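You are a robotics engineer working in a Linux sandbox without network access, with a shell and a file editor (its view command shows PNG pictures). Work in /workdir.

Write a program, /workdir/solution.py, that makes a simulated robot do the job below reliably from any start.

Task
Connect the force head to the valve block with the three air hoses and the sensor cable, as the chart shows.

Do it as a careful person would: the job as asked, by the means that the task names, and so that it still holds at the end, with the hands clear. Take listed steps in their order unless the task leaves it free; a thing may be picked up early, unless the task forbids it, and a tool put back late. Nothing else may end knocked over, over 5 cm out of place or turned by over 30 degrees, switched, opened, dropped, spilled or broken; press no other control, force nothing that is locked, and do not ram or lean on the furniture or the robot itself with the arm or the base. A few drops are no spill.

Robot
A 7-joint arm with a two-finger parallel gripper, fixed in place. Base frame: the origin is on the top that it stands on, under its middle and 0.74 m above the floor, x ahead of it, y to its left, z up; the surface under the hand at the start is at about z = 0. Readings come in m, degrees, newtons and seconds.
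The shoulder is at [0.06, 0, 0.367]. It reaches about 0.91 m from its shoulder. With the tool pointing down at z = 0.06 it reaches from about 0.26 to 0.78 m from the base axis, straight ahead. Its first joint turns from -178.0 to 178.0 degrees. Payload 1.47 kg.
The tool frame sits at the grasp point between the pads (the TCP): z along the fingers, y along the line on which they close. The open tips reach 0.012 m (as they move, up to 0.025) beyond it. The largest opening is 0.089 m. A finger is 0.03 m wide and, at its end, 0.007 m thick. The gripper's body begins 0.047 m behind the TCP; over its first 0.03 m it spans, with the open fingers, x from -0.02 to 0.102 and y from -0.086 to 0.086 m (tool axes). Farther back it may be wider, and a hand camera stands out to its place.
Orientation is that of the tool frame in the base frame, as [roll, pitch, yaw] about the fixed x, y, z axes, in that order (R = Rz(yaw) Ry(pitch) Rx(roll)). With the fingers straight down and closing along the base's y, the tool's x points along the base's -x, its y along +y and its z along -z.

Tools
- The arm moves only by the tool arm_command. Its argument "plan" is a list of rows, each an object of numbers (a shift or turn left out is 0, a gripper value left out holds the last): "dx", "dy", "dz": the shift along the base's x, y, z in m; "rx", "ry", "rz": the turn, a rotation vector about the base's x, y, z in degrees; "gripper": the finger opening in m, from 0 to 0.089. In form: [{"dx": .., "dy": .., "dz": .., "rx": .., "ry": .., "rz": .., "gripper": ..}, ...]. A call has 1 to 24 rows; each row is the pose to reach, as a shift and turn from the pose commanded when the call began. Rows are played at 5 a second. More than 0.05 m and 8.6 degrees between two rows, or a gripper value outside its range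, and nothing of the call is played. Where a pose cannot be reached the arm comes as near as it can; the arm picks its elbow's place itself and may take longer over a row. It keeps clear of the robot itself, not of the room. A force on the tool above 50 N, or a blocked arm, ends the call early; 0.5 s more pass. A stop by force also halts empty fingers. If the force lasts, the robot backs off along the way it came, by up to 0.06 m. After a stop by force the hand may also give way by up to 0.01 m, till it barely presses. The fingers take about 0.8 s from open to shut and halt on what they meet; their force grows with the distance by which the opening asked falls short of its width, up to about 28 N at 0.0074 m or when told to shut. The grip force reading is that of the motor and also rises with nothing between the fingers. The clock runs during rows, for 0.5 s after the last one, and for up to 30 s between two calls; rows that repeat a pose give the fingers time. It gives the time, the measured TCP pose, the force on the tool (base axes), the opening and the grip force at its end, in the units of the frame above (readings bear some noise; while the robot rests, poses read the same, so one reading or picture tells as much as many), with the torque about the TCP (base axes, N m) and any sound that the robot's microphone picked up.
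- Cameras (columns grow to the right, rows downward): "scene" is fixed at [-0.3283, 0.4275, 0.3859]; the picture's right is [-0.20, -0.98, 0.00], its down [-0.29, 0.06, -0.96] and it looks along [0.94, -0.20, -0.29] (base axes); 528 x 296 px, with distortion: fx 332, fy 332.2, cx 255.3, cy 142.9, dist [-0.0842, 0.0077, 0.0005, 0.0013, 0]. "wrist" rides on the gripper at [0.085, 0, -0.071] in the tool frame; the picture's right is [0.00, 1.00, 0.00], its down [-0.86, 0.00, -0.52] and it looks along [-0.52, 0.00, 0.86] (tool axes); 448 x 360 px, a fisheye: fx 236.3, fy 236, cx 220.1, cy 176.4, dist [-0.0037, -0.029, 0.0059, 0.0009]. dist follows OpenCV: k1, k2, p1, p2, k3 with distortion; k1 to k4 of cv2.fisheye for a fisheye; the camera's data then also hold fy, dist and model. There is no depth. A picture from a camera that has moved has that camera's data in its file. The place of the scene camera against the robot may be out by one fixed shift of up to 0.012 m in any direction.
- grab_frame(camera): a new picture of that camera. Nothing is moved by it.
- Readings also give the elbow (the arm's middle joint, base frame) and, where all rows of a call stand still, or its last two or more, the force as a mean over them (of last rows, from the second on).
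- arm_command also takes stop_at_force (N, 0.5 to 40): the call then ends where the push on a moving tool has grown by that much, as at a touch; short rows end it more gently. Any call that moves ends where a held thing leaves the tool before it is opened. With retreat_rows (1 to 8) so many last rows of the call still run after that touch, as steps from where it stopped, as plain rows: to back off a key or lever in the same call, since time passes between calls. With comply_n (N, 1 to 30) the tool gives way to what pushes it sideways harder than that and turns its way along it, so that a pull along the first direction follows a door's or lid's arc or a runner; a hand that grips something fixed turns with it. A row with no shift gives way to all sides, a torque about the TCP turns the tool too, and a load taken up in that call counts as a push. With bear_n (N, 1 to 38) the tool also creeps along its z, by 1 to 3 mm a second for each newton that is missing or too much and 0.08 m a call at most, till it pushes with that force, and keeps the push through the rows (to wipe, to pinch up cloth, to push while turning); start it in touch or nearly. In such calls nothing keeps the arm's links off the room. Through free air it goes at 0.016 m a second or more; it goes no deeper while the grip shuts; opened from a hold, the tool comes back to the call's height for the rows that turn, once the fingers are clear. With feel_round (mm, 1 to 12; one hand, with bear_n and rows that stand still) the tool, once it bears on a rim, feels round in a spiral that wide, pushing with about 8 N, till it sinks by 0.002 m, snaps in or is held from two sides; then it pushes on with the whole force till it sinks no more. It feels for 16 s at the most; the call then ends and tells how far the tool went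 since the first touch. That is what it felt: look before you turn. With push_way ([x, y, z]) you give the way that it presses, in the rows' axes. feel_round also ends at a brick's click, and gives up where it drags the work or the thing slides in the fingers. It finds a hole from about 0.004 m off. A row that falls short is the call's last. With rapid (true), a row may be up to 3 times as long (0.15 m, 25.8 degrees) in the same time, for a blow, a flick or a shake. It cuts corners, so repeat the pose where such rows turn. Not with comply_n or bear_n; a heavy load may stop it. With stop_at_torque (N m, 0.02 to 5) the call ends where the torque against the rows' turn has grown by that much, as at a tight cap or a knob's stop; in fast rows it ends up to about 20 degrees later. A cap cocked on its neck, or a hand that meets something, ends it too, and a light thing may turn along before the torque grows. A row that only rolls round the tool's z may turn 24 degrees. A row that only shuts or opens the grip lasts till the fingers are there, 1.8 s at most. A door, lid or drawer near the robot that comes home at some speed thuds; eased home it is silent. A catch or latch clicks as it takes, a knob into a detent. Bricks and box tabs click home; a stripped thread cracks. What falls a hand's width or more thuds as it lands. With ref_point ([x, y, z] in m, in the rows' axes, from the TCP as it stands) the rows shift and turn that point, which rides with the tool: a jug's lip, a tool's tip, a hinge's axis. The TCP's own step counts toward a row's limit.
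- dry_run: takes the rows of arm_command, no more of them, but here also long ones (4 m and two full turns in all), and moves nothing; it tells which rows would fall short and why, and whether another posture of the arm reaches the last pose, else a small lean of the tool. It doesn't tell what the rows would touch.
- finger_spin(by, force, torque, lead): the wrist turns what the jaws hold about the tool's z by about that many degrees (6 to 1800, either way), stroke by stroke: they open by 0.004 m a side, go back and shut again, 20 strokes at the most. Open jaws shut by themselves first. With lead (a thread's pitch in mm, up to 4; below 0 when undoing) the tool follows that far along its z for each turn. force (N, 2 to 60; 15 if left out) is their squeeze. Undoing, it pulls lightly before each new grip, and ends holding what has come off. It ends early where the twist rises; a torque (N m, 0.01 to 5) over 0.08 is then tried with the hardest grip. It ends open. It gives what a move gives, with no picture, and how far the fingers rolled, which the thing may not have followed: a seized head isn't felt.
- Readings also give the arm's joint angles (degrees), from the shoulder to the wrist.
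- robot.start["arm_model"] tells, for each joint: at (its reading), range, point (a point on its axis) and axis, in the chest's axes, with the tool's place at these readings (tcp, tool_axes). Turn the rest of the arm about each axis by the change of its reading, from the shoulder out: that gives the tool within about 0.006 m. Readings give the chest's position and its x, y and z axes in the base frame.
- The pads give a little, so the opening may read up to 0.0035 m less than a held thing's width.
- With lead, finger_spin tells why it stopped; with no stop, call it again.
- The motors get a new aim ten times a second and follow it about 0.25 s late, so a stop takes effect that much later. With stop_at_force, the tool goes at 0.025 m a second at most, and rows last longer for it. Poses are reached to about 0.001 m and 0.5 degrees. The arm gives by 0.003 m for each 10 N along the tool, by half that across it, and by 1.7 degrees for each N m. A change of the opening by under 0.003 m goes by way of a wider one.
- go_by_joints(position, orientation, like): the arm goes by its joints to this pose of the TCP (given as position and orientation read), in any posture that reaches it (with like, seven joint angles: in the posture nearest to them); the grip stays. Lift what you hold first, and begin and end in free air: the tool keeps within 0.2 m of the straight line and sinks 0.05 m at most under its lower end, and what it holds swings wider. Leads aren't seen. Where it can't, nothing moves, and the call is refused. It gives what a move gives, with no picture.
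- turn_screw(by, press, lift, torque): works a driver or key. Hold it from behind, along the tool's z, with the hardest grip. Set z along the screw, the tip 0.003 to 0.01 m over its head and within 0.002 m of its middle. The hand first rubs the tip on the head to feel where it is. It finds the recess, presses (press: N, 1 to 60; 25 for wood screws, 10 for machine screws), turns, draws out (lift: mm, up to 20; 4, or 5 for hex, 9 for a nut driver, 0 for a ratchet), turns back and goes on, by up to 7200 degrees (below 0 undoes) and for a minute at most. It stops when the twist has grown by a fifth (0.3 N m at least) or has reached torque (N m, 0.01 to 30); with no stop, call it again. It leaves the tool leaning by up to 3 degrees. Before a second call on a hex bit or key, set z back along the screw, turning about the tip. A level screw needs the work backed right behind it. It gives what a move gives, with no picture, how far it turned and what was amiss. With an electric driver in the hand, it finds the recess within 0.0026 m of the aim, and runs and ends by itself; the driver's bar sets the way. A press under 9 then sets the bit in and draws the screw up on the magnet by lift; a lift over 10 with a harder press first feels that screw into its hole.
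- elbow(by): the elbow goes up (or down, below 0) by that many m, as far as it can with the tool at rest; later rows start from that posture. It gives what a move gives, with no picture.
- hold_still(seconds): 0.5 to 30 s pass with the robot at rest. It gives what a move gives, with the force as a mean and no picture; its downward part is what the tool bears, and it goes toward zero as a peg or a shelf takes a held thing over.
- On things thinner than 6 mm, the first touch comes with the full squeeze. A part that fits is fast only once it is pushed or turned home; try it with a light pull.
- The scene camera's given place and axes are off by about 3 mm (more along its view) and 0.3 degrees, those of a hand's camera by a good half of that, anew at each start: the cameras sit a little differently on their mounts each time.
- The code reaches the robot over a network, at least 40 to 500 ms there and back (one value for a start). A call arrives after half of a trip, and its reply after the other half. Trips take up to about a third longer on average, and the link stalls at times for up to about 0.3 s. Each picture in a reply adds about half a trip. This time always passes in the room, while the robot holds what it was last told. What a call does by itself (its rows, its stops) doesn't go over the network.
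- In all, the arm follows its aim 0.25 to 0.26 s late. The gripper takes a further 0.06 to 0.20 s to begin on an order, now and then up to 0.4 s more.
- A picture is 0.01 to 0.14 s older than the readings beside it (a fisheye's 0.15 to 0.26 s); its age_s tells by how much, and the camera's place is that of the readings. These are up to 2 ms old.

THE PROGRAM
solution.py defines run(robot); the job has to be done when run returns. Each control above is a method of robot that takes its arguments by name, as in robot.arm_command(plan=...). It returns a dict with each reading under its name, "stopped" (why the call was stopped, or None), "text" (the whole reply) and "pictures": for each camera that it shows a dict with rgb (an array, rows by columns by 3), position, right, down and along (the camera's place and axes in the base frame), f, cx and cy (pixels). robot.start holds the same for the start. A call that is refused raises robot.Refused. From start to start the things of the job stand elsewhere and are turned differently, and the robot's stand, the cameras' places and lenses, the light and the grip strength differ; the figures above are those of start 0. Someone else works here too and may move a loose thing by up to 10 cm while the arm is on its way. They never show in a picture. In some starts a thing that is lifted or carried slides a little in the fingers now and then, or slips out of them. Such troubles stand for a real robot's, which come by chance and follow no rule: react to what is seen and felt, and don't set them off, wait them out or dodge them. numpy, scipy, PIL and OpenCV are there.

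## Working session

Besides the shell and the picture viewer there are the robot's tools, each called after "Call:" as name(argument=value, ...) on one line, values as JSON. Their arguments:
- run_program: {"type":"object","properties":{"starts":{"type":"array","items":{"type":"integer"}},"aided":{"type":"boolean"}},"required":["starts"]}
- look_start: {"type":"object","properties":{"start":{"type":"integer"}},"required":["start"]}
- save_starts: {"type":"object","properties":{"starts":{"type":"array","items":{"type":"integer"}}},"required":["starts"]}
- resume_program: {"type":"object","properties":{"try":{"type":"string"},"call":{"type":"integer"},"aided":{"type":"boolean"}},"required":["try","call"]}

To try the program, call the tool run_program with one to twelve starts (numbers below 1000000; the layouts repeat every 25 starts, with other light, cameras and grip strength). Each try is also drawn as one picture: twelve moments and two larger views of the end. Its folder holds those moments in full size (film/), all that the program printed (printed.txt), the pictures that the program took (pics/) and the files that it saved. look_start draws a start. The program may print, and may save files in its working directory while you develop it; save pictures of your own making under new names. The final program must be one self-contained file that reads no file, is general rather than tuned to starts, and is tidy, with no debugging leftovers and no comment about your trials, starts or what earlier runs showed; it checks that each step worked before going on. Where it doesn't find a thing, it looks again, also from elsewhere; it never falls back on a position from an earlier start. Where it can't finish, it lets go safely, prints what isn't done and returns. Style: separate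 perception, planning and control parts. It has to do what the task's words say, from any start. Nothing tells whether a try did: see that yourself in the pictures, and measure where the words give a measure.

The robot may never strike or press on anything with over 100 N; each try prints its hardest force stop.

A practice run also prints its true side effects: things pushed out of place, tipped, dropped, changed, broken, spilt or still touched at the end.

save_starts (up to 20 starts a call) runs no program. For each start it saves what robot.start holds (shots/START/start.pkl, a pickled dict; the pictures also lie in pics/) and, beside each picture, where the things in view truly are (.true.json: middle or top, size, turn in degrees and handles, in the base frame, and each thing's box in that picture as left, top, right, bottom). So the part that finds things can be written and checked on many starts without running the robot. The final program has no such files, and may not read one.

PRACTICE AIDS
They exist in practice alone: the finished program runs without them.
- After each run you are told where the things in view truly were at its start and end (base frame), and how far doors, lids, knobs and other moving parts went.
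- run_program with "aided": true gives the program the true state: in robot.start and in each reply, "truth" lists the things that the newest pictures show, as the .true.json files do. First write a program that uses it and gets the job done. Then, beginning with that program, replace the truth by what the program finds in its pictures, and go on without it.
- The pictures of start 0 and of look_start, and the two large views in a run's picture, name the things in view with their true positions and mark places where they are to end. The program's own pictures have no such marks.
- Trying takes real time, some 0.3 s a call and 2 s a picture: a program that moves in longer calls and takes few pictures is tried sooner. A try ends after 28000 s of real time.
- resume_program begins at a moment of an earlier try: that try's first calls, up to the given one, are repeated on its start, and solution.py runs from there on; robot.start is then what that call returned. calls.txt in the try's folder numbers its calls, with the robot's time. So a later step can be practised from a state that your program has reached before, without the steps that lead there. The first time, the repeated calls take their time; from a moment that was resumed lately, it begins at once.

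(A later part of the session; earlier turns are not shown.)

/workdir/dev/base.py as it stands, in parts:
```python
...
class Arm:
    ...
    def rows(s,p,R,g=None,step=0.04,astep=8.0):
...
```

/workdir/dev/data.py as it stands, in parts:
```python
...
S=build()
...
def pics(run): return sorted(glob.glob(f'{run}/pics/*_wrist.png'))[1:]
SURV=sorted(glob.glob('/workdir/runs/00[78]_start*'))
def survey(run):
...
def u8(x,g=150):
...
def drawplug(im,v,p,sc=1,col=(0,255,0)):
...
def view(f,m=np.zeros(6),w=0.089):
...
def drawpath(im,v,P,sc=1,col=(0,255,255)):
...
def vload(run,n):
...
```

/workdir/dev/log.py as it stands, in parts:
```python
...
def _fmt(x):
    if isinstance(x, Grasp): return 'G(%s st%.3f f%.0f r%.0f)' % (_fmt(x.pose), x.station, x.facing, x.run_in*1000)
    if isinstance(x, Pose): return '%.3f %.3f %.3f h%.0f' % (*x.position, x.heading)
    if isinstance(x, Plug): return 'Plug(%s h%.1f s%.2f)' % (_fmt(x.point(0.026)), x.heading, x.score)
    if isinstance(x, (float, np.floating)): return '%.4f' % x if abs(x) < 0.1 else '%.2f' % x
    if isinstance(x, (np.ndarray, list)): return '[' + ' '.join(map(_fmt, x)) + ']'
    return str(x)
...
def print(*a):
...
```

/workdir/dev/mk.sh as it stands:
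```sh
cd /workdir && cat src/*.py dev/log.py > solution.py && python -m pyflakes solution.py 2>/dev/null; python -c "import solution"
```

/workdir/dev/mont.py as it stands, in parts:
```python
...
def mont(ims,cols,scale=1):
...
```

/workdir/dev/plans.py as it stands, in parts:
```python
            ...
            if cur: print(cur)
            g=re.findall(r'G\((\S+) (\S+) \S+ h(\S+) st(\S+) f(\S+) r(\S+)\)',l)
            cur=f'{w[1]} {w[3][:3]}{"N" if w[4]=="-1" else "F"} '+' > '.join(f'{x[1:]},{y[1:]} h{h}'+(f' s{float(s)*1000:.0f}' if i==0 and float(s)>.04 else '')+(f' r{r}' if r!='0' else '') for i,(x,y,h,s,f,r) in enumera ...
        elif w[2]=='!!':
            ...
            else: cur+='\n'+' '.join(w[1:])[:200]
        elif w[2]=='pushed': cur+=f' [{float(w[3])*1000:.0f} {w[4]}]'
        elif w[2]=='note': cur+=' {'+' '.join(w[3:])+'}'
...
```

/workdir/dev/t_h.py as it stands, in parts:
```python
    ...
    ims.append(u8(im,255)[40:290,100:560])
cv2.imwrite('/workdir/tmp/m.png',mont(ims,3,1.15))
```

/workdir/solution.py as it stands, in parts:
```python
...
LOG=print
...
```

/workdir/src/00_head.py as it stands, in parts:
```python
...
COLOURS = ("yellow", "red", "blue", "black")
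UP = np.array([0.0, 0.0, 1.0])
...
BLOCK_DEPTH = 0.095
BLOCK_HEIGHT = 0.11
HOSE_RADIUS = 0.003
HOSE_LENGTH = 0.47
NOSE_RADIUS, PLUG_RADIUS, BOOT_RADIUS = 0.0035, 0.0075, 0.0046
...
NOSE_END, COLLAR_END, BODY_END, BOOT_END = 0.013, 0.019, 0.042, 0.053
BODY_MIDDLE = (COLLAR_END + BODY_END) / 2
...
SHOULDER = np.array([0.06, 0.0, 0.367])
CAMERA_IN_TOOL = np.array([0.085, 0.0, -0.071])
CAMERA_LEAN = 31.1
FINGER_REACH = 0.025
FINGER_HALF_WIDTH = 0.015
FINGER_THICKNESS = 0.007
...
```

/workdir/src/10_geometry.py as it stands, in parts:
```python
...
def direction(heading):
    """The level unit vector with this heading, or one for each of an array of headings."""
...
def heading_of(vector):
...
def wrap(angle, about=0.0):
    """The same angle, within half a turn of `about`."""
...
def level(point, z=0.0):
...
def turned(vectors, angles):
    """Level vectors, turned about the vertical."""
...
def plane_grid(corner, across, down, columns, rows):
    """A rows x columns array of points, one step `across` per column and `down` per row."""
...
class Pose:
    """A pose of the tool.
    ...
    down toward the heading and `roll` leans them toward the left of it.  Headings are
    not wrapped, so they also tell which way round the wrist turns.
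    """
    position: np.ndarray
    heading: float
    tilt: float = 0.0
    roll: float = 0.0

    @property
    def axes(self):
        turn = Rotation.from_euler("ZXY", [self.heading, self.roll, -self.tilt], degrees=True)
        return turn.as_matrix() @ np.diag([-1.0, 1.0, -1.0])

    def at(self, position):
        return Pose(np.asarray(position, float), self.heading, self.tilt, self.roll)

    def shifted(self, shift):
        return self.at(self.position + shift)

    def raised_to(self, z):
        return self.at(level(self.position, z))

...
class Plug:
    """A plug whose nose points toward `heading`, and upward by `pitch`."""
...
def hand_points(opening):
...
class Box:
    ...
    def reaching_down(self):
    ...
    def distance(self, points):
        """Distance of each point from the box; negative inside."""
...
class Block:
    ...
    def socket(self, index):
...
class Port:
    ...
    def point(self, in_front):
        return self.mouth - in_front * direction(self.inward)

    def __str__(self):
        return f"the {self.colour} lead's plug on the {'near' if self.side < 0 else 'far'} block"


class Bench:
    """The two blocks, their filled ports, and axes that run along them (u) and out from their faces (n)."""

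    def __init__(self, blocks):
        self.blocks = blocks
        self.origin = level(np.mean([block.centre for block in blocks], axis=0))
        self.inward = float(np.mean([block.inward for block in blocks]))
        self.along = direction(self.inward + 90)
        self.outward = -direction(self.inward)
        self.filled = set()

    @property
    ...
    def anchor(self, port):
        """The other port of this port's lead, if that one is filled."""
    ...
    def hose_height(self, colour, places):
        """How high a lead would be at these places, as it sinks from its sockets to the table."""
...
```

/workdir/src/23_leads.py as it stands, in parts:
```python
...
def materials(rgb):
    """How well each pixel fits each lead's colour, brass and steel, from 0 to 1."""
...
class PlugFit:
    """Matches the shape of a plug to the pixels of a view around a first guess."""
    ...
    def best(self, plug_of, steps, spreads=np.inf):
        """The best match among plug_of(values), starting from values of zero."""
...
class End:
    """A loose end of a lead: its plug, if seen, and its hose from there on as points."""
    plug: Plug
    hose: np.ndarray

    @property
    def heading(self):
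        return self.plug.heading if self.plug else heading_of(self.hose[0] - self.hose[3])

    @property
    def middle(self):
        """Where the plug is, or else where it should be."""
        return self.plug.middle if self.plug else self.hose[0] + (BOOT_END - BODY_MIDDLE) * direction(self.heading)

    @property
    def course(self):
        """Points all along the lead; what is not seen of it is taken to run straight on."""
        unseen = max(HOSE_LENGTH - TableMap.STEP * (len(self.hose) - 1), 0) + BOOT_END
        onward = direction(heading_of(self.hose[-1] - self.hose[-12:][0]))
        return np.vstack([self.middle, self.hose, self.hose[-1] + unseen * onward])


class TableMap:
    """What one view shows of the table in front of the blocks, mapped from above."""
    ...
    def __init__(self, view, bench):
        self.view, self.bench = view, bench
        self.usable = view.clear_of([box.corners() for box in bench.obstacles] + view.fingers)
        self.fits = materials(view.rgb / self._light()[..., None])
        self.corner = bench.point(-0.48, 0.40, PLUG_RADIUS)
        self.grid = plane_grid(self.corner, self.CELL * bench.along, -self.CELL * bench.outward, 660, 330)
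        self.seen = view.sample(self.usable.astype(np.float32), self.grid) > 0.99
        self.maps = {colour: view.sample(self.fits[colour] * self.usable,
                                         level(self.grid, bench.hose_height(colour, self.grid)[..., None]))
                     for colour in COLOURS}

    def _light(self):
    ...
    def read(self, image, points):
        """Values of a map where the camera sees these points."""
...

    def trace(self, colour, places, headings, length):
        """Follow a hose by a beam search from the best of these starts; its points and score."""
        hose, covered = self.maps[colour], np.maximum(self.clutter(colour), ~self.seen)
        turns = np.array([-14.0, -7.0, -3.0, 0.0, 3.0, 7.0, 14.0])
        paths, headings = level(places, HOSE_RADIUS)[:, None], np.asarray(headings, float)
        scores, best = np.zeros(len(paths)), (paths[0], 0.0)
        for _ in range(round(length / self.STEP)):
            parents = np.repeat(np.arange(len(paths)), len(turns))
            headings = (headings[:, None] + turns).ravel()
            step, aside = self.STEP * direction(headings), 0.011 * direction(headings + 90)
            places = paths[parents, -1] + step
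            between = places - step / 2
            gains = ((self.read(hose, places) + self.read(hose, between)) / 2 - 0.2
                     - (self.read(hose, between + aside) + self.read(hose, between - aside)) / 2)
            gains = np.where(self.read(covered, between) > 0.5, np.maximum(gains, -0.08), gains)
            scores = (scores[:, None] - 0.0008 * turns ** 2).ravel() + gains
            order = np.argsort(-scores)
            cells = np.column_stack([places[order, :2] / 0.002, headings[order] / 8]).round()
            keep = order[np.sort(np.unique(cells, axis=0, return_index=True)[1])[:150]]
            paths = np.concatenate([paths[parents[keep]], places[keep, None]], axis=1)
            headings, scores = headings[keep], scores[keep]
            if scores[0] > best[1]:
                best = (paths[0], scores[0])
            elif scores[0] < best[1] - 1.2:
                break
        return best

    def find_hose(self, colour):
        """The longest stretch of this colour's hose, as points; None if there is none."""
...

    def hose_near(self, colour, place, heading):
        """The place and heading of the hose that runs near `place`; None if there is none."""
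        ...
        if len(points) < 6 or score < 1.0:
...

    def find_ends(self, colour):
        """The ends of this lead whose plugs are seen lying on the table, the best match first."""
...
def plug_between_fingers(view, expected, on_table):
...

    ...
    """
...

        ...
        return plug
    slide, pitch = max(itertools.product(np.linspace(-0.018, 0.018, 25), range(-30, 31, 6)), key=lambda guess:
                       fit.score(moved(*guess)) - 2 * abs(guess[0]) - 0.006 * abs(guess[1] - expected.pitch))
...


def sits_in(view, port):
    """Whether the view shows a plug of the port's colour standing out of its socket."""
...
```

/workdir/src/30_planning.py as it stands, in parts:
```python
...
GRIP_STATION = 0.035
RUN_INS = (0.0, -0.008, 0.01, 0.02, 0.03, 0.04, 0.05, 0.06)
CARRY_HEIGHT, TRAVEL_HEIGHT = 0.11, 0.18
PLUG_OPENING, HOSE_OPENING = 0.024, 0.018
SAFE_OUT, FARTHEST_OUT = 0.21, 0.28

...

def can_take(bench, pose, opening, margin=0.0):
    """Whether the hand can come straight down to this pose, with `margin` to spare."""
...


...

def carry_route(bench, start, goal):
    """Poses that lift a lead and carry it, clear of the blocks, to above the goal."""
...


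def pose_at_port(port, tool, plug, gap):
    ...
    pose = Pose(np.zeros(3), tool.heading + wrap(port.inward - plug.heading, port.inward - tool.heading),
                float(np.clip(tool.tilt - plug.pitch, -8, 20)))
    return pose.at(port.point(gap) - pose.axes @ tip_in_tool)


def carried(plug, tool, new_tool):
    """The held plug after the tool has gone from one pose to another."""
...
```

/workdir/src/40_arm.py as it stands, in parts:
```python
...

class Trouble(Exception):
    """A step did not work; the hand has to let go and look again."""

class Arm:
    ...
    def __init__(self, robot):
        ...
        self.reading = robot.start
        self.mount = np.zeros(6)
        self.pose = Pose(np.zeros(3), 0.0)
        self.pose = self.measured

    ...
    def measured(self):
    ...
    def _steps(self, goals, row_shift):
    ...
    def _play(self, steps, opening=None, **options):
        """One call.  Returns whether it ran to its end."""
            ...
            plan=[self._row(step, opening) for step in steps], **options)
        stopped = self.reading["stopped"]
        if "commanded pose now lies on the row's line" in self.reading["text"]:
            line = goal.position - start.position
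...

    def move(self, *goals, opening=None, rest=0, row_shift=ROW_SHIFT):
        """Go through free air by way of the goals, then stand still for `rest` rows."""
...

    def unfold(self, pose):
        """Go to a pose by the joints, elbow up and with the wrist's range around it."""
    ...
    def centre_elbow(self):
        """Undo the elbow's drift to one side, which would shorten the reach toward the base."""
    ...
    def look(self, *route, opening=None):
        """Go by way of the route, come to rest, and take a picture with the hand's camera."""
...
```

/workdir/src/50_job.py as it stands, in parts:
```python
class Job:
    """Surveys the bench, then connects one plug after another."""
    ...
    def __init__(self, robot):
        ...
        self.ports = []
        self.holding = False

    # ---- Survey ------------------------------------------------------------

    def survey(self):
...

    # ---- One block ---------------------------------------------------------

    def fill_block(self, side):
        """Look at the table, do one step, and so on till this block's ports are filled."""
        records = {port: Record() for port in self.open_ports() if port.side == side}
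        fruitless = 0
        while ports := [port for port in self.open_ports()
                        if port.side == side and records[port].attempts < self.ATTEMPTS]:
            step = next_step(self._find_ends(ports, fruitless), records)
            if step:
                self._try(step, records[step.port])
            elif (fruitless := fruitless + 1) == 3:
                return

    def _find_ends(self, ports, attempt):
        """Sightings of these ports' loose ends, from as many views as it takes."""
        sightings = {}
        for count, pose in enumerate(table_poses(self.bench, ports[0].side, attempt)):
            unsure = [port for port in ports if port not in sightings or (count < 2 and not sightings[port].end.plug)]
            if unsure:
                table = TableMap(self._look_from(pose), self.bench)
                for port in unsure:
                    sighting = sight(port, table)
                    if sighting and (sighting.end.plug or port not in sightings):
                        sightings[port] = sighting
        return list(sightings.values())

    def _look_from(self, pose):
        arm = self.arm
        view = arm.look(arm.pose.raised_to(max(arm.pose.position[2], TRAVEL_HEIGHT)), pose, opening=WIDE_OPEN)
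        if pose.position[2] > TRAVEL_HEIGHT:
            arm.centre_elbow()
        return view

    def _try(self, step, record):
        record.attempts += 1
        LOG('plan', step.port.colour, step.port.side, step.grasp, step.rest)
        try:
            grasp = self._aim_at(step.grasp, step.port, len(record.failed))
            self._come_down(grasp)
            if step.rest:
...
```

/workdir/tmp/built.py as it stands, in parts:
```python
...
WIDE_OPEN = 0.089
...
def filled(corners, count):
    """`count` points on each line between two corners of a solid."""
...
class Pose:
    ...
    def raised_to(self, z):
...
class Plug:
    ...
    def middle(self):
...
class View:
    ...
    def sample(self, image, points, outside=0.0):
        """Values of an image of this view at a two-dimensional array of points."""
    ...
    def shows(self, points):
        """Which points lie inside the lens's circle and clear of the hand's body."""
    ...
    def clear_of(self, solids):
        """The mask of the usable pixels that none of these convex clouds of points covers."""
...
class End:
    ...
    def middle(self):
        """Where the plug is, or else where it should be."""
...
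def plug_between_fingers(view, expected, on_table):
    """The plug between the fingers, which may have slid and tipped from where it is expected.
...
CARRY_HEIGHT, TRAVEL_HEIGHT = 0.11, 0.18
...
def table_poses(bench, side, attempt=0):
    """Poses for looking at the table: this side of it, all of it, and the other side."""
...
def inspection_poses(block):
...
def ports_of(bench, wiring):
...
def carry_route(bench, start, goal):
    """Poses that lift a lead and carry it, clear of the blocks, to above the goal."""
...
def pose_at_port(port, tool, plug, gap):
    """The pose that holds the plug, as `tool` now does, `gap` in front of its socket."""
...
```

```bash
cd /workdir; rm -rf src_v2; cp -r src src_v2; python - <<'EOF'
import re
def sub(path, old, new):
    s=open(path).read(); assert s.count(old)==1,(path,old,s.count(old)); open(path,'w').write(s.replace(old,new))
sub('src/00_head.py','BLOCK_HEIGHT = 0.11\n','BLOCK_HEIGHT = 0.11\nTABLE_EDGE = 0.305  # in front of the blocks\n')
sub('src/00_head.py','CAMERA_IN_TOOL =','WRIST_REACH, HAND_LENGTH = 0.715, 0.205\nCAMERA_IN_TOOL =')
sub('src/10_geometry.py','''    def __init__(self, blocks):
        self.blocks = blocks''','''    def __init__(self, blocks, filled=()):
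        self.blocks, self.filled = blocks, set(filled)''')
sub('src/10_geometry.py','''        self.outward = -direction(self.inward)
        self.filled = set()
''','''        self.outward = -direction(self.inward)
''')
sub('src/10_geometry.py','''    def at(self, position):
        return Pose(np.asarray''','''    @property
    def fingertips(self):
        return self.position + FINGER_REACH * self.axes[:, 2]

    def at(self, position):
        return Pose(np.asarray''')
sub('src/10_geometry.py','''        return self.mouth - in_front * direction(self.inward)
''','''        return self.mouth - in_front * direction(self.inward)

    @property
    def hose_start(self):
        """Where the hose leaves a plug that is home."""
        return self.point(BOOT_END - NOSE_END)
''')
# leads
sub('src/23_leads.py','''    """A loose end of a lead: its plug, if seen, and its hose from there on as points."""
    plug: Plug
    hose: np.ndarray
''','''    """A loose end of a lead: its plug, if seen, and its hose from there on as points.

    The first point lies `station` behind the plug's tip.
    """
    plug: Plug
    hose: np.ndarray
    station: float = BOOT_END
''')
sub('src/23_leads.py','self.hose[0] + (BOOT_END - BODY_MIDDLE) * direction','self.hose[0] + (self.station - BODY_MIDDLE) * direction')
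sub('src/23_leads.py','''        self.seen = view.sample(self.usable.astype(np.float32), self.grid) > 0.99
        self.maps = {colour: view.sample(self.fits[colour] * self.usable,
                                         level(self.grid, bench.hose_height(colour, self.grid)[..., None]))
                     for colour in COLOURS}
''','''        self.seen = view.sample(self.usable.astype(np.float32), self.grid) > 0.99
        self.maps = {colour: view.sample(self.fits[colour] * self.usable,
                                         level(self.grid, bench.hose_height(colour, self.grid)[..., None]))
                     for colour in COLOURS}
''')
sub('src/23_leads.py','''        self.corner = bench.point(-0.48, 0.40, PLUG_RADIUS)
        self.grid = plane_grid(self.corner, self.CELL * bench.along, -self.CELL * bench.outward, 660, 330)''','''        self.corner = bench.point(-0.48, TABLE_EDGE + 0.025, PLUG_RADIUS)
        self.grid = plane_grid(self.corner, self.CELL * bench.along, -self.CELL * bench.outward, 660, 285)''')
sub('src/23_leads.py','''    def trace(self, colour, places''','''    def lies_on(self, upper, lower, hose):
        """Whether the lead coloured `upper` hides a part of this stretch of the `lower` one's hose."""
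        points = np.linspace(hose[:-1], hose[1:], 4, endpoint=False)
        return np.sum((self.read(self.maps[upper], points) > 0.6) & (self.read(self.maps[lower], points) < 0.3)) > 1

    def trace(self, colour, places''')
sub('src/23_leads.py','''    def hose_near(self''','''    def end_from(self, anchor):
        """The loose end of a lead as far as its hose can be followed from its filled port; or None."""
        hose, _ = self.trace(anchor.colour, anchor.hose_start[None], [anchor.inward + 180], HOSE_LENGTH)
        return End(None, hose[::-1], BOOT_END + HOSE_LENGTH - self.STEP * (len(hose) - 1)) if len(hose) > 15 else None

    def hose_near(self''')
sub('src/23_leads.py','range(-30, 31, 6)','range(-30, 31, 15)')
s=open('src/23_leads.py').read(); s=s[:s.index('def sits_in')]+'''def stand_off(view, port):
    """How far the plug in this port stands proud of it; None if the view does not show it there."""
    def standing(out, aside=0.0):
        return Plug(port.colour, port.point(out - NOSE_END) + aside * direction(port.inward + 90), port.inward)
    fit = PlugFit(view, materials(view.rgb), view.clear_of(view.fingers), standing(0.004), 0.045)
    fit.fits[0] = 0.5
    plug = fit.best(lambda v: standing(*v), (0.002, 0.001), np.array([0.004, 0.002]))
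    offset = plug.tip - standing(0.0).tip
    out, aside = -offset @ direction(port.inward), offset @ direction(port.inward + 90)
    LOG('sits', port.colour, port.side, plug.score, out * 1000, aside * 1000, fit.shares(plug))
    return out if plug.score > 0.3 and out < NOSE_END and abs(aside) < 0.005 else None
'''
open('src/23_leads.py','w').write(s)
EOF
python - <<'EOF'
s=open('/workdir/src/30_planning.py').read()
a=s.index('def can_take'); b=s.index('def carry_route')
new='''def stretch(pose):
    """How far out from the shoulder's axis this pose takes the wrist."""
    return np.linalg.norm(level(pose.position - HAND_LENGTH * pose.axes[:, 2] - SHOULDER))


def can_take(bench, pose, opening, margin=0.0):
    """Whether the hand can come straight down to this pose, with `margin` to spare around it."""
    wrist_turn = heading_of(pose.position - SHOULDER) - pose.heading
    if not (0.2 + margin < stretch(pose) < WRIST_REACH and 5 + 600 * margin < wrist_turn < 350 - 600 * margin):
        return False
    points = hand_points(opening) @ pose.axes.T + pose.position
    return all(box.distance(level(pose.position, box.low)) > 0.2
               or box.reaching_down().distance(points).min() > box.berth + margin for box in bench.obstacles)


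@dataclass
class Grasp:
    """A grip at a place on the table, `station` behind the tip of a lead that runs along `facing`.

    The fingers land `run_in` nearer the tip and slide back along the table, which sweeps
    off any other lead that crosses there.
    """
    place: np.ndarray
    heading: float
    facing: float
    station: float
    run_in: float = 0.0

    @property
    def on_plug(self):
        return self.station < BOOT_END

    @property
    def opening(self):
        return PLUG_OPENING if self.on_plug else HOSE_OPENING

    @functools.cached_property
    def pose(self):
        """The fingertips stand on the table.  For a plug that lies far out, the hand leans."""
        for tilt in LEANS if self.on_plug else LEANS[:1]:
            pose = Pose(np.zeros(3), self.heading, tilt)
            pose = pose.at(level(self.place, FINGER_HALF_WIDTH * np.sin(np.radians(tilt))) - pose.fingertips)
            if stretch(pose.shifted(max(self.run_in, 0) * direction(self.facing))) < WRIST_REACH - 0.01:
                break
        return pose

    @property
    def landing(self):
        return self.pose.shifted(self.run_in * direction(self.facing))

    def has_room(self, bench, margin=0.0):
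        return bench.n(self.place) < TABLE_EDGE - 0.015 - margin and all(
            can_take(bench, pose, self.opening, margin) for pose in (self.pose, self.landing)[:1 + bool(self.run_in)])

    def crowding(self, table, clutter):
        """The share of the fingers' landing places that other leads take up."""
        asides = np.linspace((PLUG_RADIUS if self.on_plug else HOSE_RADIUS) + 0.003,
                             self.opening / 2 + FINGER_THICKNESS, 6)
        offsets = np.array([(x, side * y, 0) for x in np.linspace(-0.018, 0.018, 15)
                            for y in asides for side in (-1, 1)])
        return table.read(clutter, level(self.landing.fingertips + turned(offsets, self.heading), HOSE_RADIUS)).mean()

    @property
    def effort(self):
        if self.on_plug:
            return self.pose.tilt / 100 + (0.15 + 6 * abs(self.run_in) if self.run_in else 0.0)
        twist = self.heading - self.facing
        return 1.0 + 6 * self.station + abs(twist) / 1800 + abs(wrap(2 * twist)) / 80

    def cost(self, table, clutter):
        return self.effort + 30 * self.crowding(table, clutter)


@dataclass
class Record:
    """What has been tried for one port: where grips failed, and where its plug was laid."""
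    failed: list = field(default_factory=list)
    laid: list = field(default_factory=list)

    @property
    def attempts(self):
        return len(self.failed) + len(self.laid)


@dataclass
class Sighting:
    """The loose end that belongs in a port, and the map in which it was found."""
    port: Port
    end: End
    table: TableMap


@dataclass
class Step:
    """One thing to do for a port: a grip, and where to lay the lead if it is a grip on its hose.

    `hardship` tells how much harder the other leads make it.
    """
    sighting: Sighting
    grasp: Grasp
    rest: Grasp = None
    plug_place: np.ndarray = None
    hardship: float = 0.0

    @property
    def port(self):
        return self.sighting.port


def natural_heading(port, heading):
    """The heading of a loose end, counted so that turning it to its port leaves no loop."""
    return wrap(heading, port.inward + 90 * port.side)


def sight(port, table):
    """The sighting of this port's loose end; None if the map does not show its lead."""
    ends = table.find_ends(port.colour)
    if anchor := table.bench.anchor(port):
        end = ends[0] if ends else table.end_from(anchor)
    else:
        if len(ends) == 1:
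            ends.append(End(None, ends[0].hose[::-1]))
        elif not ends and (hose := table.find_hose(port.colour)) is not None:
            ends = [End(None, hose), End(None, hose[::-1])]
        end = max(ends, key=lambda end: port.side * table.bench.u(end.hose[0]), default=None)
    return end and Sighting(port, end, table)


def plug_grasps(plug, port):
    heading = natural_heading(port, plug.heading)
    return [Grasp(level(plug.point(GRIP_STATION)), heading, heading, GRIP_STATION, run_in) for run_in in RUN_INS]


def hose_grasps(end, port):
    """Grips all along a hose, with the hand either way round, and square or a little askew."""
    for k in range(3, len(end.hose) - 2):
        facing = natural_heading(port, heading_of(end.hose[k - 2] - end.hose[k + 2]))
        if (station := end.station + k * TableMap.STEP) < 0.4:
            for flip, skew in itertools.product((0, -180, 180), (0, -11, 11)):
                yield Grasp(level(end.hose[k]), facing + flip + skew, facing, station)


def seen_again(grasp, table, port):
    """The same grip as a closer view shows it; None if the lead has gone or there is no room."""
    grasps = []
    if grasp.on_plug:
        grasps = [seen for end in table.find_ends(port.colour) for seen in plug_grasps(end.plug, port)]
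    elif found := table.hose_near(port.colour, grasp.place, grasp.heading):
        point, heading = found
        facing = grasp.facing + wrap(2 * (heading - grasp.facing)) / 2
        grasps = [Grasp(level(point + shift * direction(facing)), heading + skew, facing, grasp.station + abs(shift))
                  for skew in (0, -6, 6, -12, 12) for shift in (0, -0.005, 0.005)]
    clutter = table.clutter(port.colour)
    return min((seen for seen in grasps if np.linalg.norm(seen.place - grasp.place) < 0.05
                and abs(seen.facing - grasp.facing) < 40 and seen.has_room(table.bench, -0.003)),
               key=lambda seen: seen.cost(table, clutter), default=None)


def free_layings(grasp, sighting):
    """Ways to lay a lead with two loose ends: the grip's places, the plug's places, the turns, the costs.

    The hoses are stiff: the whole lead follows the hand, and pushes on the others.  So it is
    turned little, and must not be sent toward the table's edge.
    """
    port, end, bench = sighting.port, sighting.end, sighting.table.bench
    most = max(15, 120 * min(0.1 / grasp.station, 1) ** 2) // 15 * 15
    u, n, turns = (values.ravel() for values in np.meshgrid(
        np.arange(-0.345, 0.346, 0.015), np.arange(0.07, 0.251, 0.015), np.arange(-most, most + 1, 15)))
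    plugs = bench.point(u[:, None], n[:, None])
    places = plugs + turned(grasp.place - end.middle, turns)
    course = end.course[::-6]
    outermost = bench.n(places[:, None] + turned(course - grasp.place, 0.6 * turns[:, None])).max(1)
    slants = port.side * (grasp.facing + wrap(end.heading - grasp.facing) + turns - port.inward)
    costs = (np.abs(turns) / 200 + np.abs(slants - 75) / 400 + 3 * np.maximum((places - grasp.place) @ bench.outward, 0)
             + 30 * np.maximum(outermost - max(bench.n(course).max(), SAFE_OUT), 0))
    return places, plugs, turns, np.where((slants > 15) & (slants < 120), costs, np.inf)


def anchored_layings(grasp, port, anchor):
    """The same for a lead with one end in its port, which only stays in an easy arc from there."""
    bends, shapes = (values.ravel() for values in np.meshgrid(np.arange(66, 151, 3), np.geomspace(1.3, 6, 12)))
    shares = 1 - np.linspace(1, 0, 30) ** shapes[:, None]
    headings = port.inward + port.side * (180 - bends[:, None] * shares)
    places = level(anchor.hose_start) + direction(headings).mean(1) * (HOSE_LENGTH + BOOT_END - grasp.station - 0.01)
    plugs = places + (grasp.station - BODY_MIDDLE) * direction(headings[:, -1])
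    span = plugs - level(anchor.hose_start)
    costs = (6 * np.maximum(0.42 - np.linalg.norm(span, axis=1), 0)
             + 6 * np.maximum(-span @ direction(anchor.inward) - 0.11, 0))
    return places, plugs, headings[:, -1] - grasp.facing, costs


def relaying(grasp, sighting, record):
    """The step that lays a lead, held by its hose, so that its plug is easy to take; or None."""
    port, table, bench = sighting.port, sighting.table, sighting.table.bench
    if anchor := bench.anchor(port):
        places, plugs, turns, costs = anchored_layings(grasp, port, anchor)
        plug_heading, margin = grasp.facing, 0.02
    else:
        places, plugs, turns, costs = free_layings(grasp, sighting)
        plug_heading = grasp.facing + wrap(sighting.end.heading - grasp.facing)
        margin = min(0.015 + 0.15 * max(grasp.station - 0.1, 0) + 0.008 * len(record.laid), 0.04)
    clutter = table.clutter(port.colour, blur=0.014)
    costs = (costs + 12 * table.read(clutter, plugs) + 4 * table.read(clutter, places)
             + 4 * np.linalg.norm(places - grasp.place, axis=1)
             + 10 * np.maximum(np.linalg.norm(level(plugs - SHOULDER), axis=1) - WRIST_REACH, 0)
             + sum(np.linalg.norm(plugs - spot, axis=1) < 0.03 for spot in record.failed + record.laid))
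    for k in np.argsort(costs)[:np.isfinite(costs).sum()]:
        rest = Grasp(places[k], grasp.heading + turns[k], grasp.facing + turns[k], grasp.station)
        on_plug = Grasp(plugs[k], plug_heading + turns[k], plug_heading + turns[k], GRIP_STATION)
        if bench.n(places[k]) > 0.05 and on_plug.has_room(bench, margin) and rest.has_room(bench):
            return Step(sighting, grasp, rest, plugs[k])
    return None


def step_for(sighting, record):
    """The easiest step for a loose end; None if there is none."""
    port, end, table = sighting.port, sighting.end, sighting.table
    clutter = table.clutter(port.colour)

    def cost(grasp):
        return grasp.cost(table, clutter) + 2 * sum(np.linalg.norm(grasp.place - spot) < 0.02 for spot in record.failed)
    grasps = [*(plug_grasps(end.plug, port) if end.plug else []), *hose_grasps(end, port)]
    grasps = [grasp for grasp in grasps if grasp.has_room(table.bench)]
    for grasp in sorted(grasps, key=cost)[:12]:
        if step := Step(sighting, grasp) if grasp.on_plug else relaying(grasp, sighting, record):
            return replace(step, hardship=cost(grasp) - min(other.effort for other in grasps))
    return None


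def hindrance(step, other):
    """How much it would hinder the other step if this step's plug went in first."""
    port, table, bench = step.port, step.sighting.table, step.sighting.table.bench
    u = bench.u(port.mouth)
    corners = [bench.point(u - port.side * inward, n) for inward, n in ((0, 0.02), (0, 0.12), (0.04, 0.19), (0.13, 0.23))]
    arch = np.vstack([np.linspace(first, second, 10) for first, second in zip(corners, corners[1:])])

    def under_arch(points):
        return np.linalg.norm(level(np.array(points)[:, None] - arch), axis=-1).min() < 0.03
    buried = (under_arch([other.sighting.end.middle, other.grasp.place])
              or not other.grasp.has_room(Bench(bench.blocks, bench.filled | {port})))
    crossed = under_arch(other.sighting.end.course) and abs(bench.u(other.port.mouth)) < abs(u)
    lifted = table.lies_on(other.port.colour, port.colour, step.sighting.end.hose[:32])
    return max(1.0 * buried, 0.45 * crossed) + 0.6 * lifted


def next_step(sightings, records, last_port):
    """The step to do next on one block; None if there is none.

    The block is filled from the inside outward, unless that would bury or lift another end,
    another lead is in the way, or a lead lies near the table's edge.  A lead that has just been
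    laid ready goes first.
    """
    steps = [step for sighting in sightings if (step := step_for(sighting, records[sighting.port]))]

    def cost(step):
        bench, record = step.sighting.table.bench, records[step.port]
        outermost = bench.n(step.sighting.end.middle if bench.anchor(step.port) else step.sighting.end.course).max()
        return (abs(bench.u(step.port.mouth)) + min(step.hardship, 1.5) + 0.3 * len(record.failed)
                + sum(hindrance(step, other) for other in steps if other is not step)
                - 12 * np.clip(outermost - SAFE_OUT - 0.03, 0, 0.06) - 1.5 * (step.port is last_port))
    for step in steps: LOG('   option', step.port.colour, cost(step), step.hardship, [hindrance(step, o) for o in steps if o is not step], step.sighting.end.plug, step.grasp, step.rest)
    return min(steps, key=cost, default=None)


'''
s=s[:a]+new+s[b:]
s=s.replace("SAFE_OUT, FARTHEST_OUT = 0.21, 0.28","SAFE_OUT = TABLE_EDGE - 0.095").replace("CARRY_HEIGHT, TRAVEL","LEANS = (0.0, 7.0, 14.0, 20.0)\nCARRY_HEIGHT, TRAVEL",1)
s=s.replace("-8, 20)))","-8, 24)))")
s=s.replace('''def carried(''','''def search_offsets(port):
    """Shifts across a socket at which to try a plug, the likeliest first; its height is the least sure."""
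    shifts = [(0.0022 * i, 0.00125 * j) for i in (-1, 0, 1) for j in range(-6, 7) if (i + j) % 2 == 0]
    return [aside * direction(port.inward + 90) + up * UP
            for aside, up in sorted(shifts, key=lambda shift: np.hypot(1.5 * shift[0], shift[1]))]


def pose_round_plug(port, proud):
    """The pose whose fingers stand on either side of a plug that is this far proud of its socket."""
    return Pose(port.point(GRIP_STATION - NOSE_END + proud) + (FINGER_REACH - PLUG_RADIUS) * UP, port.inward)


def carried(''')
open('/workdir/src/30_planning.py','w').write(s)
EOF
```

```text
(no output)
```

```bash
cd /workdir; python - <<'EOF'
def sub(path, old, new):
    s=open(path).read(); assert s.count(old)==1,(path,old,s.count(old)); open(path,'w').write(s.replace(old,new))
p='src/40_arm.py'
s=open(p).read()
a=s.index('    def move(self'); b=s.index('    def unfold')
s=s[:a]+'''    def _follow(self, steps, opening=None, **options):
        """As many calls as the steps need, none of which turns by half a turn.  Whether all ran."""
        while steps:
            count = self.MOST_ROWS
            while abs(steps[:count][-1].heading - self.pose.heading) > 170:
                count -= 1
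            if not self._play(steps[:count], opening, **options):
                return False
            steps = steps[count:]
        return True

    def move(self, *goals, opening=None, rest=0, row_shift=ROW_SHIFT):
        """Go through free air by way of the goals, then stand still for `rest` rows."""
        if not self._follow(self._steps(goals, row_shift) + [goals[-1]] * rest, opening):
            raise Trouble("a move was stopped: " + str(self.reading["stopped"]))
        if np.linalg.norm(self.measured.position - self.pose.position) > 0.012:
            raise Trouble("the arm fell short of a pose")

    def creep(self, *goals, force, row_shift=0.005):
        """Go slowly by way of the goals till the push grows by `force`; True if that ended it."""
        return not self._follow(self._steps(goals, row_shift), stop_at_force=force)

    def grip(self, opening):
        self._play([self.pose] * 3, opening)
        return self.width

'''+s[b:]
s=s.replace('''        self.mount = np.zeros(6)
''','''        self.mount = np.zeros(6)
        self.snaps = 0
''')
s=s.replace('''        stopped = self.reading["stopped"]
''','''        self.snaps += "snap" in str(self.reading.get("heard"))
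        stopped = self.reading["stopped"]
''')
open(p,'w').write(s)

p='src/50_job.py'
s=open(p).read()
s=s.replace('''        self.holding = False

    # ---- Survey''','''        self.proud = set()
        self.taken_from = None

    # ---- Survey''')
a=s.index('    # ---- One block')
s=s[:a]+'''    # ---- One block ---------------------------------------------------------

    def fill_block(self, side):
        """Look at the table, do one step, and so on till this block's ports are filled."""
        records = {port: Record() for port in self.ports if port.side == side}
        fruitless, laid_ready = 0, None
        while ports := [port for port, record in records.items()
                        if port not in self.bench.filled and record.attempts < self.ATTEMPTS]:
            step = next_step(self._find_ends(ports, fruitless), records, laid_ready)
            if not step:
                if (fruitless := fruitless + 1) == 3:
                    return
                continue
            LOG('plan', step.port.colour, step.port.side, step.grasp, step.rest)
            worked = self._try(step.port, self._relay if step.rest else self._connect, step)
            if step.port in self.proud:
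                self.inspect([step.port])
            laid_ready = step.port if worked and step.rest else None
            if laid_ready:
                records[step.port].laid.append(step.plug_place)
            elif step.port not in self.bench.filled:
                records[step.port].failed.append(step.grasp.place)

    def _find_ends(self, ports, attempt):
        """Sightings of these ports' loose ends, from as many views as it takes."""
        sightings = {}
        for count, pose in enumerate(table_poses(self.bench, ports[0].side, attempt)):
            unsure = [port for port in ports if port not in sightings or (count < 2 and not sightings[port].end.plug)]
            if unsure:
                table = TableMap(self._look_from(pose), self.bench)
                for port in unsure:
                    sighting = sight(port, table)
                    if sighting and (sighting.end.plug or port not in sightings):
                        sightings[port] = sighting
        return list(sightings.values())

    def _look_from(self, pose):
        arm = self.arm
        view = arm.look(arm.pose.raised_to(max(arm.pose.position[2], TRAVEL_HEIGHT)), pose, opening=WIDE_OPEN)
        if pose.position[2] > TRAVEL_HEIGHT:
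            arm.centre_elbow()
        return view

    def _try(self, port, action, *arguments):
        """Do something for a port and let go afterward.  Returns whether it worked."""
        try:
            action(*arguments)
            return True
        except (Trouble, self.robot.Refused) as trouble:
            print(f"Trouble with {port}: {trouble}.")
            return False
        finally:
            self.let_go()

    # ---- Taking a lead -----------------------------------------------------

    def _aim_at(self, grasp, port):
        """Look from above a grip till the hand stands right over it.  Returns the grip as seen."""
        for _ in range(3):
            table = TableMap(self.arm.look(grasp.pose.raised_to(0.15), opening=grasp.opening), self.bench)
            before, grasp = grasp, seen_again(grasp, table, port)
            LOG('seen', grasp, grasp and grasp.crowding(table, table.clutter(port.colour)), self.arm.reading['joint angles'])
            if not grasp:
                raise Trouble("it cannot be taken where it was seen")
            if np.linalg.norm(grasp.place - before.place) < 0.006 and abs(grasp.facing - before.facing) < 12:
                break
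        return grasp

    def _come_down(self, grasp):
        """Set the open fingers on the table, astride the lead."""
        arm, landing = self.arm, grasp.landing
        arm.move(landing.raised_to(CARRY_HEIGHT), landing.shifted(0.025 * UP))
        if not arm.creep(landing.shifted(0.005 * UP), force=5):
            arm.creep(landing.shifted(-0.004 * UP), force=3, row_shift=0.0015)
        height = arm.measured.position[2]
        LOG('down', (height - landing.position[2]) * 1000, landing.tilt, arm.force)
        if height > landing.position[2] + (0.004 if grasp.on_plug else 0.0025):
            raise Trouble("the fingers came down on something")
        arm.move(landing.raised_to(height + 0.0007), rest=1)
        if grasp.run_in and arm.creep(grasp.pose.raised_to(height + 0.0007), force=8):
            raise Trouble("the fingers caught on something")

    def _close(self, least, most):
        width = self.arm.grip(0.0)
        LOG('grip', self.arm.measured.position, width)
        if not least < width < most:
            raise Trouble("the fingers did not close on it alone")

    def _take_plug(self, colour):
        """Close the fingers on the right part of the plug between them.  Returns it as held."""
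        arm = self.arm
        view, tool = arm.look(arm.pose), arm.measured
        ahead = direction(tool.heading)
        expected = Plug(colour, level(tool.fingertips, PLUG_RADIUS) + GRIP_STATION * ahead, tool.heading)
        plug = plug_between_fingers(view, expected, on_table=True)
        LOG('astride', (plug.tip - expected.tip) @ ahead * 1000, plug.pitch, plug.score)
        if plug.score < 0.1:
            plug = expected
        slide = (plug.middle - expected.middle) @ ahead
        if abs(slide) > 0.002 and can_take(self.bench, arm.pose.shifted(slide * ahead), PLUG_OPENING, -0.003):
            arm.move(arm.pose.shifted(slide * ahead), row_shift=0.005)
        self._close(*PLUG_WIDTHS)
        self.taken_from = arm.pose
        held = Plug(colour, np.zeros(3), tool.heading, plug.pitch)
        return replace(held, tip=expected.middle + slide * ahead + BODY_MIDDLE * held.axis)

    def _relay(self, step):
        """Take a hose, carry it to its resting place and lay it out, plug first."""
        arm, rest = self.arm, step.rest
        self._come_down(self._aim_at(step.grasp, step.port))
        self._close(*HOSE_WIDTHS)
        self.taken_from = arm.pose
        beyond = rest.pose.shifted(0.02 * direction(rest.facing))
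        if arm.creep(*carry_route(self.bench, arm.pose, beyond), rest.pose.shifted(0.02 * UP), force=10, row_shift=0.02):
            raise Trouble("the hose caught or slipped")
        self._set_down(rest.pose)

    # ---- Plugging in -------------------------------------------------------

    def _connect(self, step):
        """Take a plug, carry it to its port and see how it then sits in the fingers; put it in."""
        arm, port = self.arm, step.port
        self._come_down(self._aim_at(step.grasp, port))
        plug, tool = self._take_plug(port.colour), arm.measured
        ready = pose_at_port(port, tool, plug, 0.022)
        arm.move(*carry_route(self.bench, arm.pose, ready), row_shift=0.025)
        view = arm.look(ready)
        expected = carried(plug, tool, arm.measured)
        plug = plug_between_fingers(view, expected, on_table=False)
        LOG('held', (plug.tip - expected.tip) * 1000, plug.pitch, plug.heading - expected.heading, plug.score, arm.width, arm.reading['joint angles'])
        if arm.width < PLUG_WIDTHS[0] or plug.score < 0.1:
            raise Trouble("the plug has slipped in the fingers")
        if not self._insert(plug, port):
            self.proud.add(port)
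        self.bench.filled.add(port)
        self.taken_from = None

    def _insert(self, plug, port):
        """Feel for the socket with the held plug and push it in.  Returns whether it latched."""
        arm, inward, tool, snaps = self.arm, direction(port.inward), self.arm.measured, self.arm.snaps

        def depth():
            return (carried(plug, tool, arm.measured).tip - port.mouth) @ inward
        for offset in search_offsets(port):
            arm.move(pose_at_port(port, tool, plug, 0.007).shifted(offset), rest=1, row_shift=0.008)
            self._push(inward, FEEL_FORCE)
            LOG('felt', depth() * 1000, (carried(plug, tool, arm.measured).tip - port.mouth) * 1000)
            if depth() > 0.003:
                self._push(inward, PUSH_FORCE)
                LOG('pushed', depth(), arm.snaps > snaps, (carried(plug, tool, arm.measured).tip - port.mouth) * 1000, arm.pose.tilt)
            if arm.snaps > snaps:
                if arm.creep(arm.pose.shifted(-0.012 * inward), force=PULL_FORCE, row_shift=0.001):
                    return True
                snaps = arm.snaps
            elif depth() > 0.007:
                return False
        raise Trouble("the plug did not go into its socket")

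    def _push(self, way, force):
        self.arm.creep(self.arm.pose.shifted(0.032 * way), force=force, row_shift=0.002)

    def _reseat(self, port, proud):
        """Take hold of a plug that stands proud of its socket, and push it home."""
        arm, pose = self.arm, pose_round_plug(port, proud)
        arm.move(pose.raised_to(TRAVEL_HEIGHT), pose.raised_to(CARRY_HEIGHT), opening=PLUG_OPENING, rest=2)
        if arm.creep(pose, force=6):
            raise Trouble("the fingers came down on something")
        if arm.grip(0.0) < PLUG_WIDTHS[0]:
            self.bench.filled.discard(port)
            raise Trouble("the plug is not in its socket")
        self._push(direction(port.inward), PUSH_FORCE + 4)
        LOG('note', 'reseat', proud, arm.reading.get('heard'))

    # ---- Letting go --------------------------------------------------------

    def _set_down(self, pose):
        self.arm.creep(pose.shifted(0.004 * UP), force=4)
        self.taken_from = None

    def let_go(self):
        """Put back what the hand still holds, open it and lift it clear."""
        arm, origin = self.arm, self.taken_from
        if origin and arm.width > 0.001:
            clear = arm.pose.shifted(max(0.06 - self.bench.n(arm.pose.position), 0) * self.bench.outward)
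            if not arm.creep(clear, *carry_route(self.bench, clear, origin), origin.raised_to(CARRY_HEIGHT),
                             force=10, row_shift=0.02):
                self._set_down(origin)
        self.taken_from = None
        if arm.pose.position[2] < 0.14:
            arm.grip(min(max(arm.width, PLUG_OPENING), WIDE_OPEN))
            try:
                arm.move(arm.pose.raised_to(0.16), row_shift=0.02)
            except Trouble:
                arm.creep(arm.pose.raised_to(0.16).shifted(0.03 * self.bench.outward), force=15)

    # ---- The whole job -----------------------------------------------------

    def _stand_offs(self, ports):
        """How far these ports' plugs stand proud; those that no view shows there are left out."""
        found = {}
        for side, block in zip((-1, 1), self.bench.blocks):
            for pose in inspection_poses(block):
                if unseen := [port for port in ports if port.side == side and port not in found]:
                    view = self._look_from(pose)
                    found.update({port: proud for port in unseen if (proud := stand_off(view, port)) is not None})
        return found

    def inspect(self, ports):
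        """Look at these ports: push home the plugs that stand proud, and forget those that are gone."""
        for pushes_left in (2, 1, 0):
            found = self._stand_offs(ports)
            self.bench.filled -= set(ports) - set(found)
            self.proud -= set(ports)
            ports = [port for port in found if found[port] > 0.0028]
            for port in ports if pushes_left else []:
                self._try(port, self._reseat, port, found[port])
            ports = [port for port in ports if port in self.bench.filled]
            self.proud |= set(ports)

    def undone(self):
        return [port for port in self.ports if port not in self.bench.filled or port in self.proud]

    def work(self):
        """All near ends go in first, so that no lead can be pushed off the table afterward."""
        self.survey()
        for _ in range(self.ROUNDS):
            try:
                self.fill_block(-1)
                self.fill_block(1)
                self.inspect(list(self.bench.filled))
                if not self.undone():
                    break
            except (Trouble, self.robot.Refused) as trouble:
                print(f"Trouble while looking: {trouble}.")
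                self.arm.unfold(table_poses(self.bench, 0)[1])
        self.arm.move(self.arm.pose.raised_to(TRAVEL_HEIGHT), table_poses(self.bench, 0)[1])


def run(robot):
    job = Job(robot)
    try:
        job.work()
    except (Trouble, robot.Refused) as trouble:
        print("Stopped:", trouble)
        job.let_go()
    if not job.ports:
        print("Not done: no lead is connected.")
    elif job.undone():
        print("Not done:", "; ".join(map(str, job.undone())))
    else:
        print("Done: all four leads are connected as the chart shows.")
'''
open(p,'w').write(s)
sub('src/40_arm.py','''class Trouble(Exception):''','''# What the opening reads on a plug and on a hose, and forces in newtons.
PLUG_WIDTHS, HOSE_WIDTHS = (0.012, 0.0172), (0.0015, 0.0075)
FEEL_FORCE, PUSH_FORCE, PULL_FORCE = 12, 27, 7


class Trouble(Exception):''')
sub('dev/log.py',"return 'G(%s st%.3f f%.0f r%.0f)' % (_fmt(x.pose), x.station, x.facing, x.run_in*1000)","return 'G(%.3f %.3f t%.0f h%.0f st%.3f f%.0f r%.0f)' % (*x.place[:2], x.pose.tilt, x.heading, x.station, x.facing, x.run_in*1000)")
s=open('dev/plans.py').read()
s=s.replace(r"G\((\S+) (\S+) \S+ h",r"G\((\S+) (\S+) (\S+) h").replace("(x,y,h,s,f,r)","(x,y,t,h,s,f,r)").replace("h{h}'+","h{h}'+(' '+t if t[0]=='t' and t!='t0' else '')+")
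s=s.replace("elif w[2]=='pushed': cur+=f' [{float(w[3])*1000:.0f} {w[4]}]'","elif w[2]=='pushed': cur+=f' [{float(w[3])*1000:.0f}{\"\" if w[4] in (\"snap\",\"True\") else \" NO\"}]'\n        elif w[2]=='felt': cur+=f' ~{float(w[3]):.0f}'")
open('dev/plans.py','w').write(s)
EOF
sh dev/mk.sh; cat dev/t_plan.py | head -60
```

```text
from data import *
import time
W={'yellow':[0,3],'red':[1,2],'blue':[2,0],'black':[3,1]}
def f(x):
    if isinstance(x,S.Grasp): return 'G(u%.3f n%.3f h%.0f st%.3f r%.0f)'%(bench.u(x.pose.position),bench.n(x.pose.position),x.pose.heading,x.station,x.run_in*1e3)
    if isinstance(x,S.Plug): return 'P(u%.2f n%.2f h%.0f)'%(bench.u(x.middle),bench.n(x.middle),x.heading)
    return '%.2f'%x if isinstance(x,float) else str(x)
S.LOG=lambda *a: print(*map(f,a))
ims=[]
for run in SURV:
    b,m,F=survey(run); bench=S.Bench([S.Block(S.level(x.centre,0.055),x.inward) for x in b])
    v=view(F[7],m); M=S.TableMap(v,bench); t0=time.time()
    ports=[p for p in S.ports_of(bench,W) if p.side<0]
    st=S.next_step([s for s in (S.sight(p,M) for p in ports) if s],{p:S.Record() for p in ports})
    print(run[-10:],'->',st.port.colour,st.plug_place is not None and (round(bench.u(st.plug_place),3),round(bench.n(st.plug_place),3)),round(time.time()-t0,1))
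```

```bash
cd /workdir; cat > dev/t_step.py <<'EOF'
# t_step.py cols scale run:view:side ...
from data import *
import time
W={'yellow':[0,3],'red':[1,2],'blue':[2,0],'black':[3,1]}
def f(x):
    if isinstance(x,S.Grasp): return 'G(%.3f %.3f t%.0f h%.0f s%.0f r%.0f)'%(*x.place[:2],x.pose.tilt,x.heading,x.station*1e3,x.run_in*1e3)
    if isinstance(x,S.Plug): return 'P(%.2f %.2f h%.0f)'%(*x.middle[:2],x.heading)
    if isinstance(x,list): return '['+' '.join(map(f,x))+']'
    return '%.2f'%x if isinstance(x,float) else str(x)
if os.environ.get('V'): S.LOG=lambda *a: print(*map(f,a))
def box(im,v,g,col,pose=None):
    c=(pose or g.landing).fingertips
    for s in (-1,1):
        P=np.array([(x,s*y,0) for x,y in ((-.015,g.opening/2),(.015,g.opening/2),(.015,g.opening/2+.007),(-.015,g.opening/2+.007),(-.015,g.opening/2))])
        drawpath(im,v,S.level(c+S.turned(P,g.heading)),SC,col)
SC=float(sys.argv[2]); ims=[]
for a in sys.argv[3:]:
    r,n,side=a.split(':'); run='/workdir/runs/'+r.replace('_','_start'); side=int(side)
    v,bench=vload(run,int(n)); t0=time.time(); M=S.TableMap(v,bench)
    ports=[p for p in S.ports_of(bench,W) if p.side==side and not any(q.side==side and q.colour==p.colour for q in bench.filled)]
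    sg=[s for s in (S.sight(p,M) for p in ports) if s]; t1=time.time()
    st=S.next_step(sg,{p:S.Record() for p in ports},None)
    print(a,'->',st and (st.port.colour,f(st.grasp),f(st.rest),round(st.hardship,2)),round(t1-t0,1),round(time.time()-t1,1))
    im=cv2.resize(u8(v.rgb),None,fx=SC,fy=SC,interpolation=cv2.INTER_CUBIC)
    for s in sg:
        drawpath(im,v,S.level(s.end.hose,bench.hose_height(s.port.colour,s.end.hose)[:,None]-0.004),SC,(255,255,255))
        if s.end.plug: drawplug(im,v,s.end.plug,SC)
    if st:
        box(im,v,st.grasp,(0,255,0))
        if st.rest: box(im,v,st.rest,(255,0,255)); drawpath(im,v,np.array([st.rest.place,st.plug_place]),SC,(255,0,255))
    cv2.putText(im,a,(2,im.shape[0]-int(110*SC)),0,0.5,(0,255,0),1); ims.append(im[:int(260*SC)])
cv2.imwrite('tmp/m.png',mont(ims,int(sys.argv[1]),1))
EOF
python dev/t_step.py 4 1.1 012_118:50:1 012_118:135:1 012_118:53:1 012_115:75:1 012_115:83:1 012_115:10:-1 012_100:28:1 012_100:40:1 012_111:46:1 012_110:11:-1 012_109:13:-1 012_118:11:-1
```

```text
012_118:50:1 -> ('red', 'G(0.727 0.296 t20 h-8 s35 r30)', 'None', np.float32(0.39)) 1.8 1.0
012_118:135:1 -> ('red', 'G(0.339 0.393 t0 h-91 s267 r0)', 'G(0.537 0.270 t0 h-186 s267 r0)', np.float64(0.0)) 0.6 0.1
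012_118:53:1 -> ('red', 'G(0.362 0.336 t0 h-109 s331 r0)', 'G(0.497 0.225 t0 h-189 s331 r0)', np.float64(0.34)) 1.0 0.3
012_115:75:1 -> ('black', 'G(0.685 0.238 t0 h-11 s35 r0)', 'None', np.float32(0.0)) 2.5 1.4
012_115:83:1 -> ('blue', 'G(0.700 0.235 t0 h-27 s35 r0)', 'None', np.float32(0.0)) 1.7 1.0
012_115:10:-1 -> ('red', 'G(0.204 0.258 t0 h-165 s77 r0)', 'G(0.250 0.246 t0 h-165 s77 r0)', np.float64(0.0)) 2.1 1.3
012_100:28:1 -> ('red', 'G(0.754 0.319 t20 h3 s35 r0)', 'None', np.float32(0.0)) 1.3 1.6
012_100:40:1 -> ('black', 'G(0.659 0.240 t0 h-25 s35 r0)', 'None', np.float32(0.0)) 1.1 1.0
012_111:46:1 -> ('red', 'G(0.573 0.491 t7 h28 s35 r20)', 'None', np.float32(0.27)) 2.3 2.0
012_110:11:-1 -> ('yellow', 'G(0.350 0.186 t0 h-167 s77 r0)', 'G(0.281 0.201 t0 h-167 s77 r0)', np.float64(0.0)) 2.3 1.4
012_109:13:-1 -> ('yellow', 'G(0.461 0.166 t0 h-170 s165 r0)', 'G(0.464 0.170 t0 h-200 s165 r0)', np.float64(0.0)) 2.4 1.6
012_118:11:-1 -> ('red', 'G(0.156 0.317 t0 h-187 s35 r0)', 'None', np.float32(0.0)) 2.4 1.3
```

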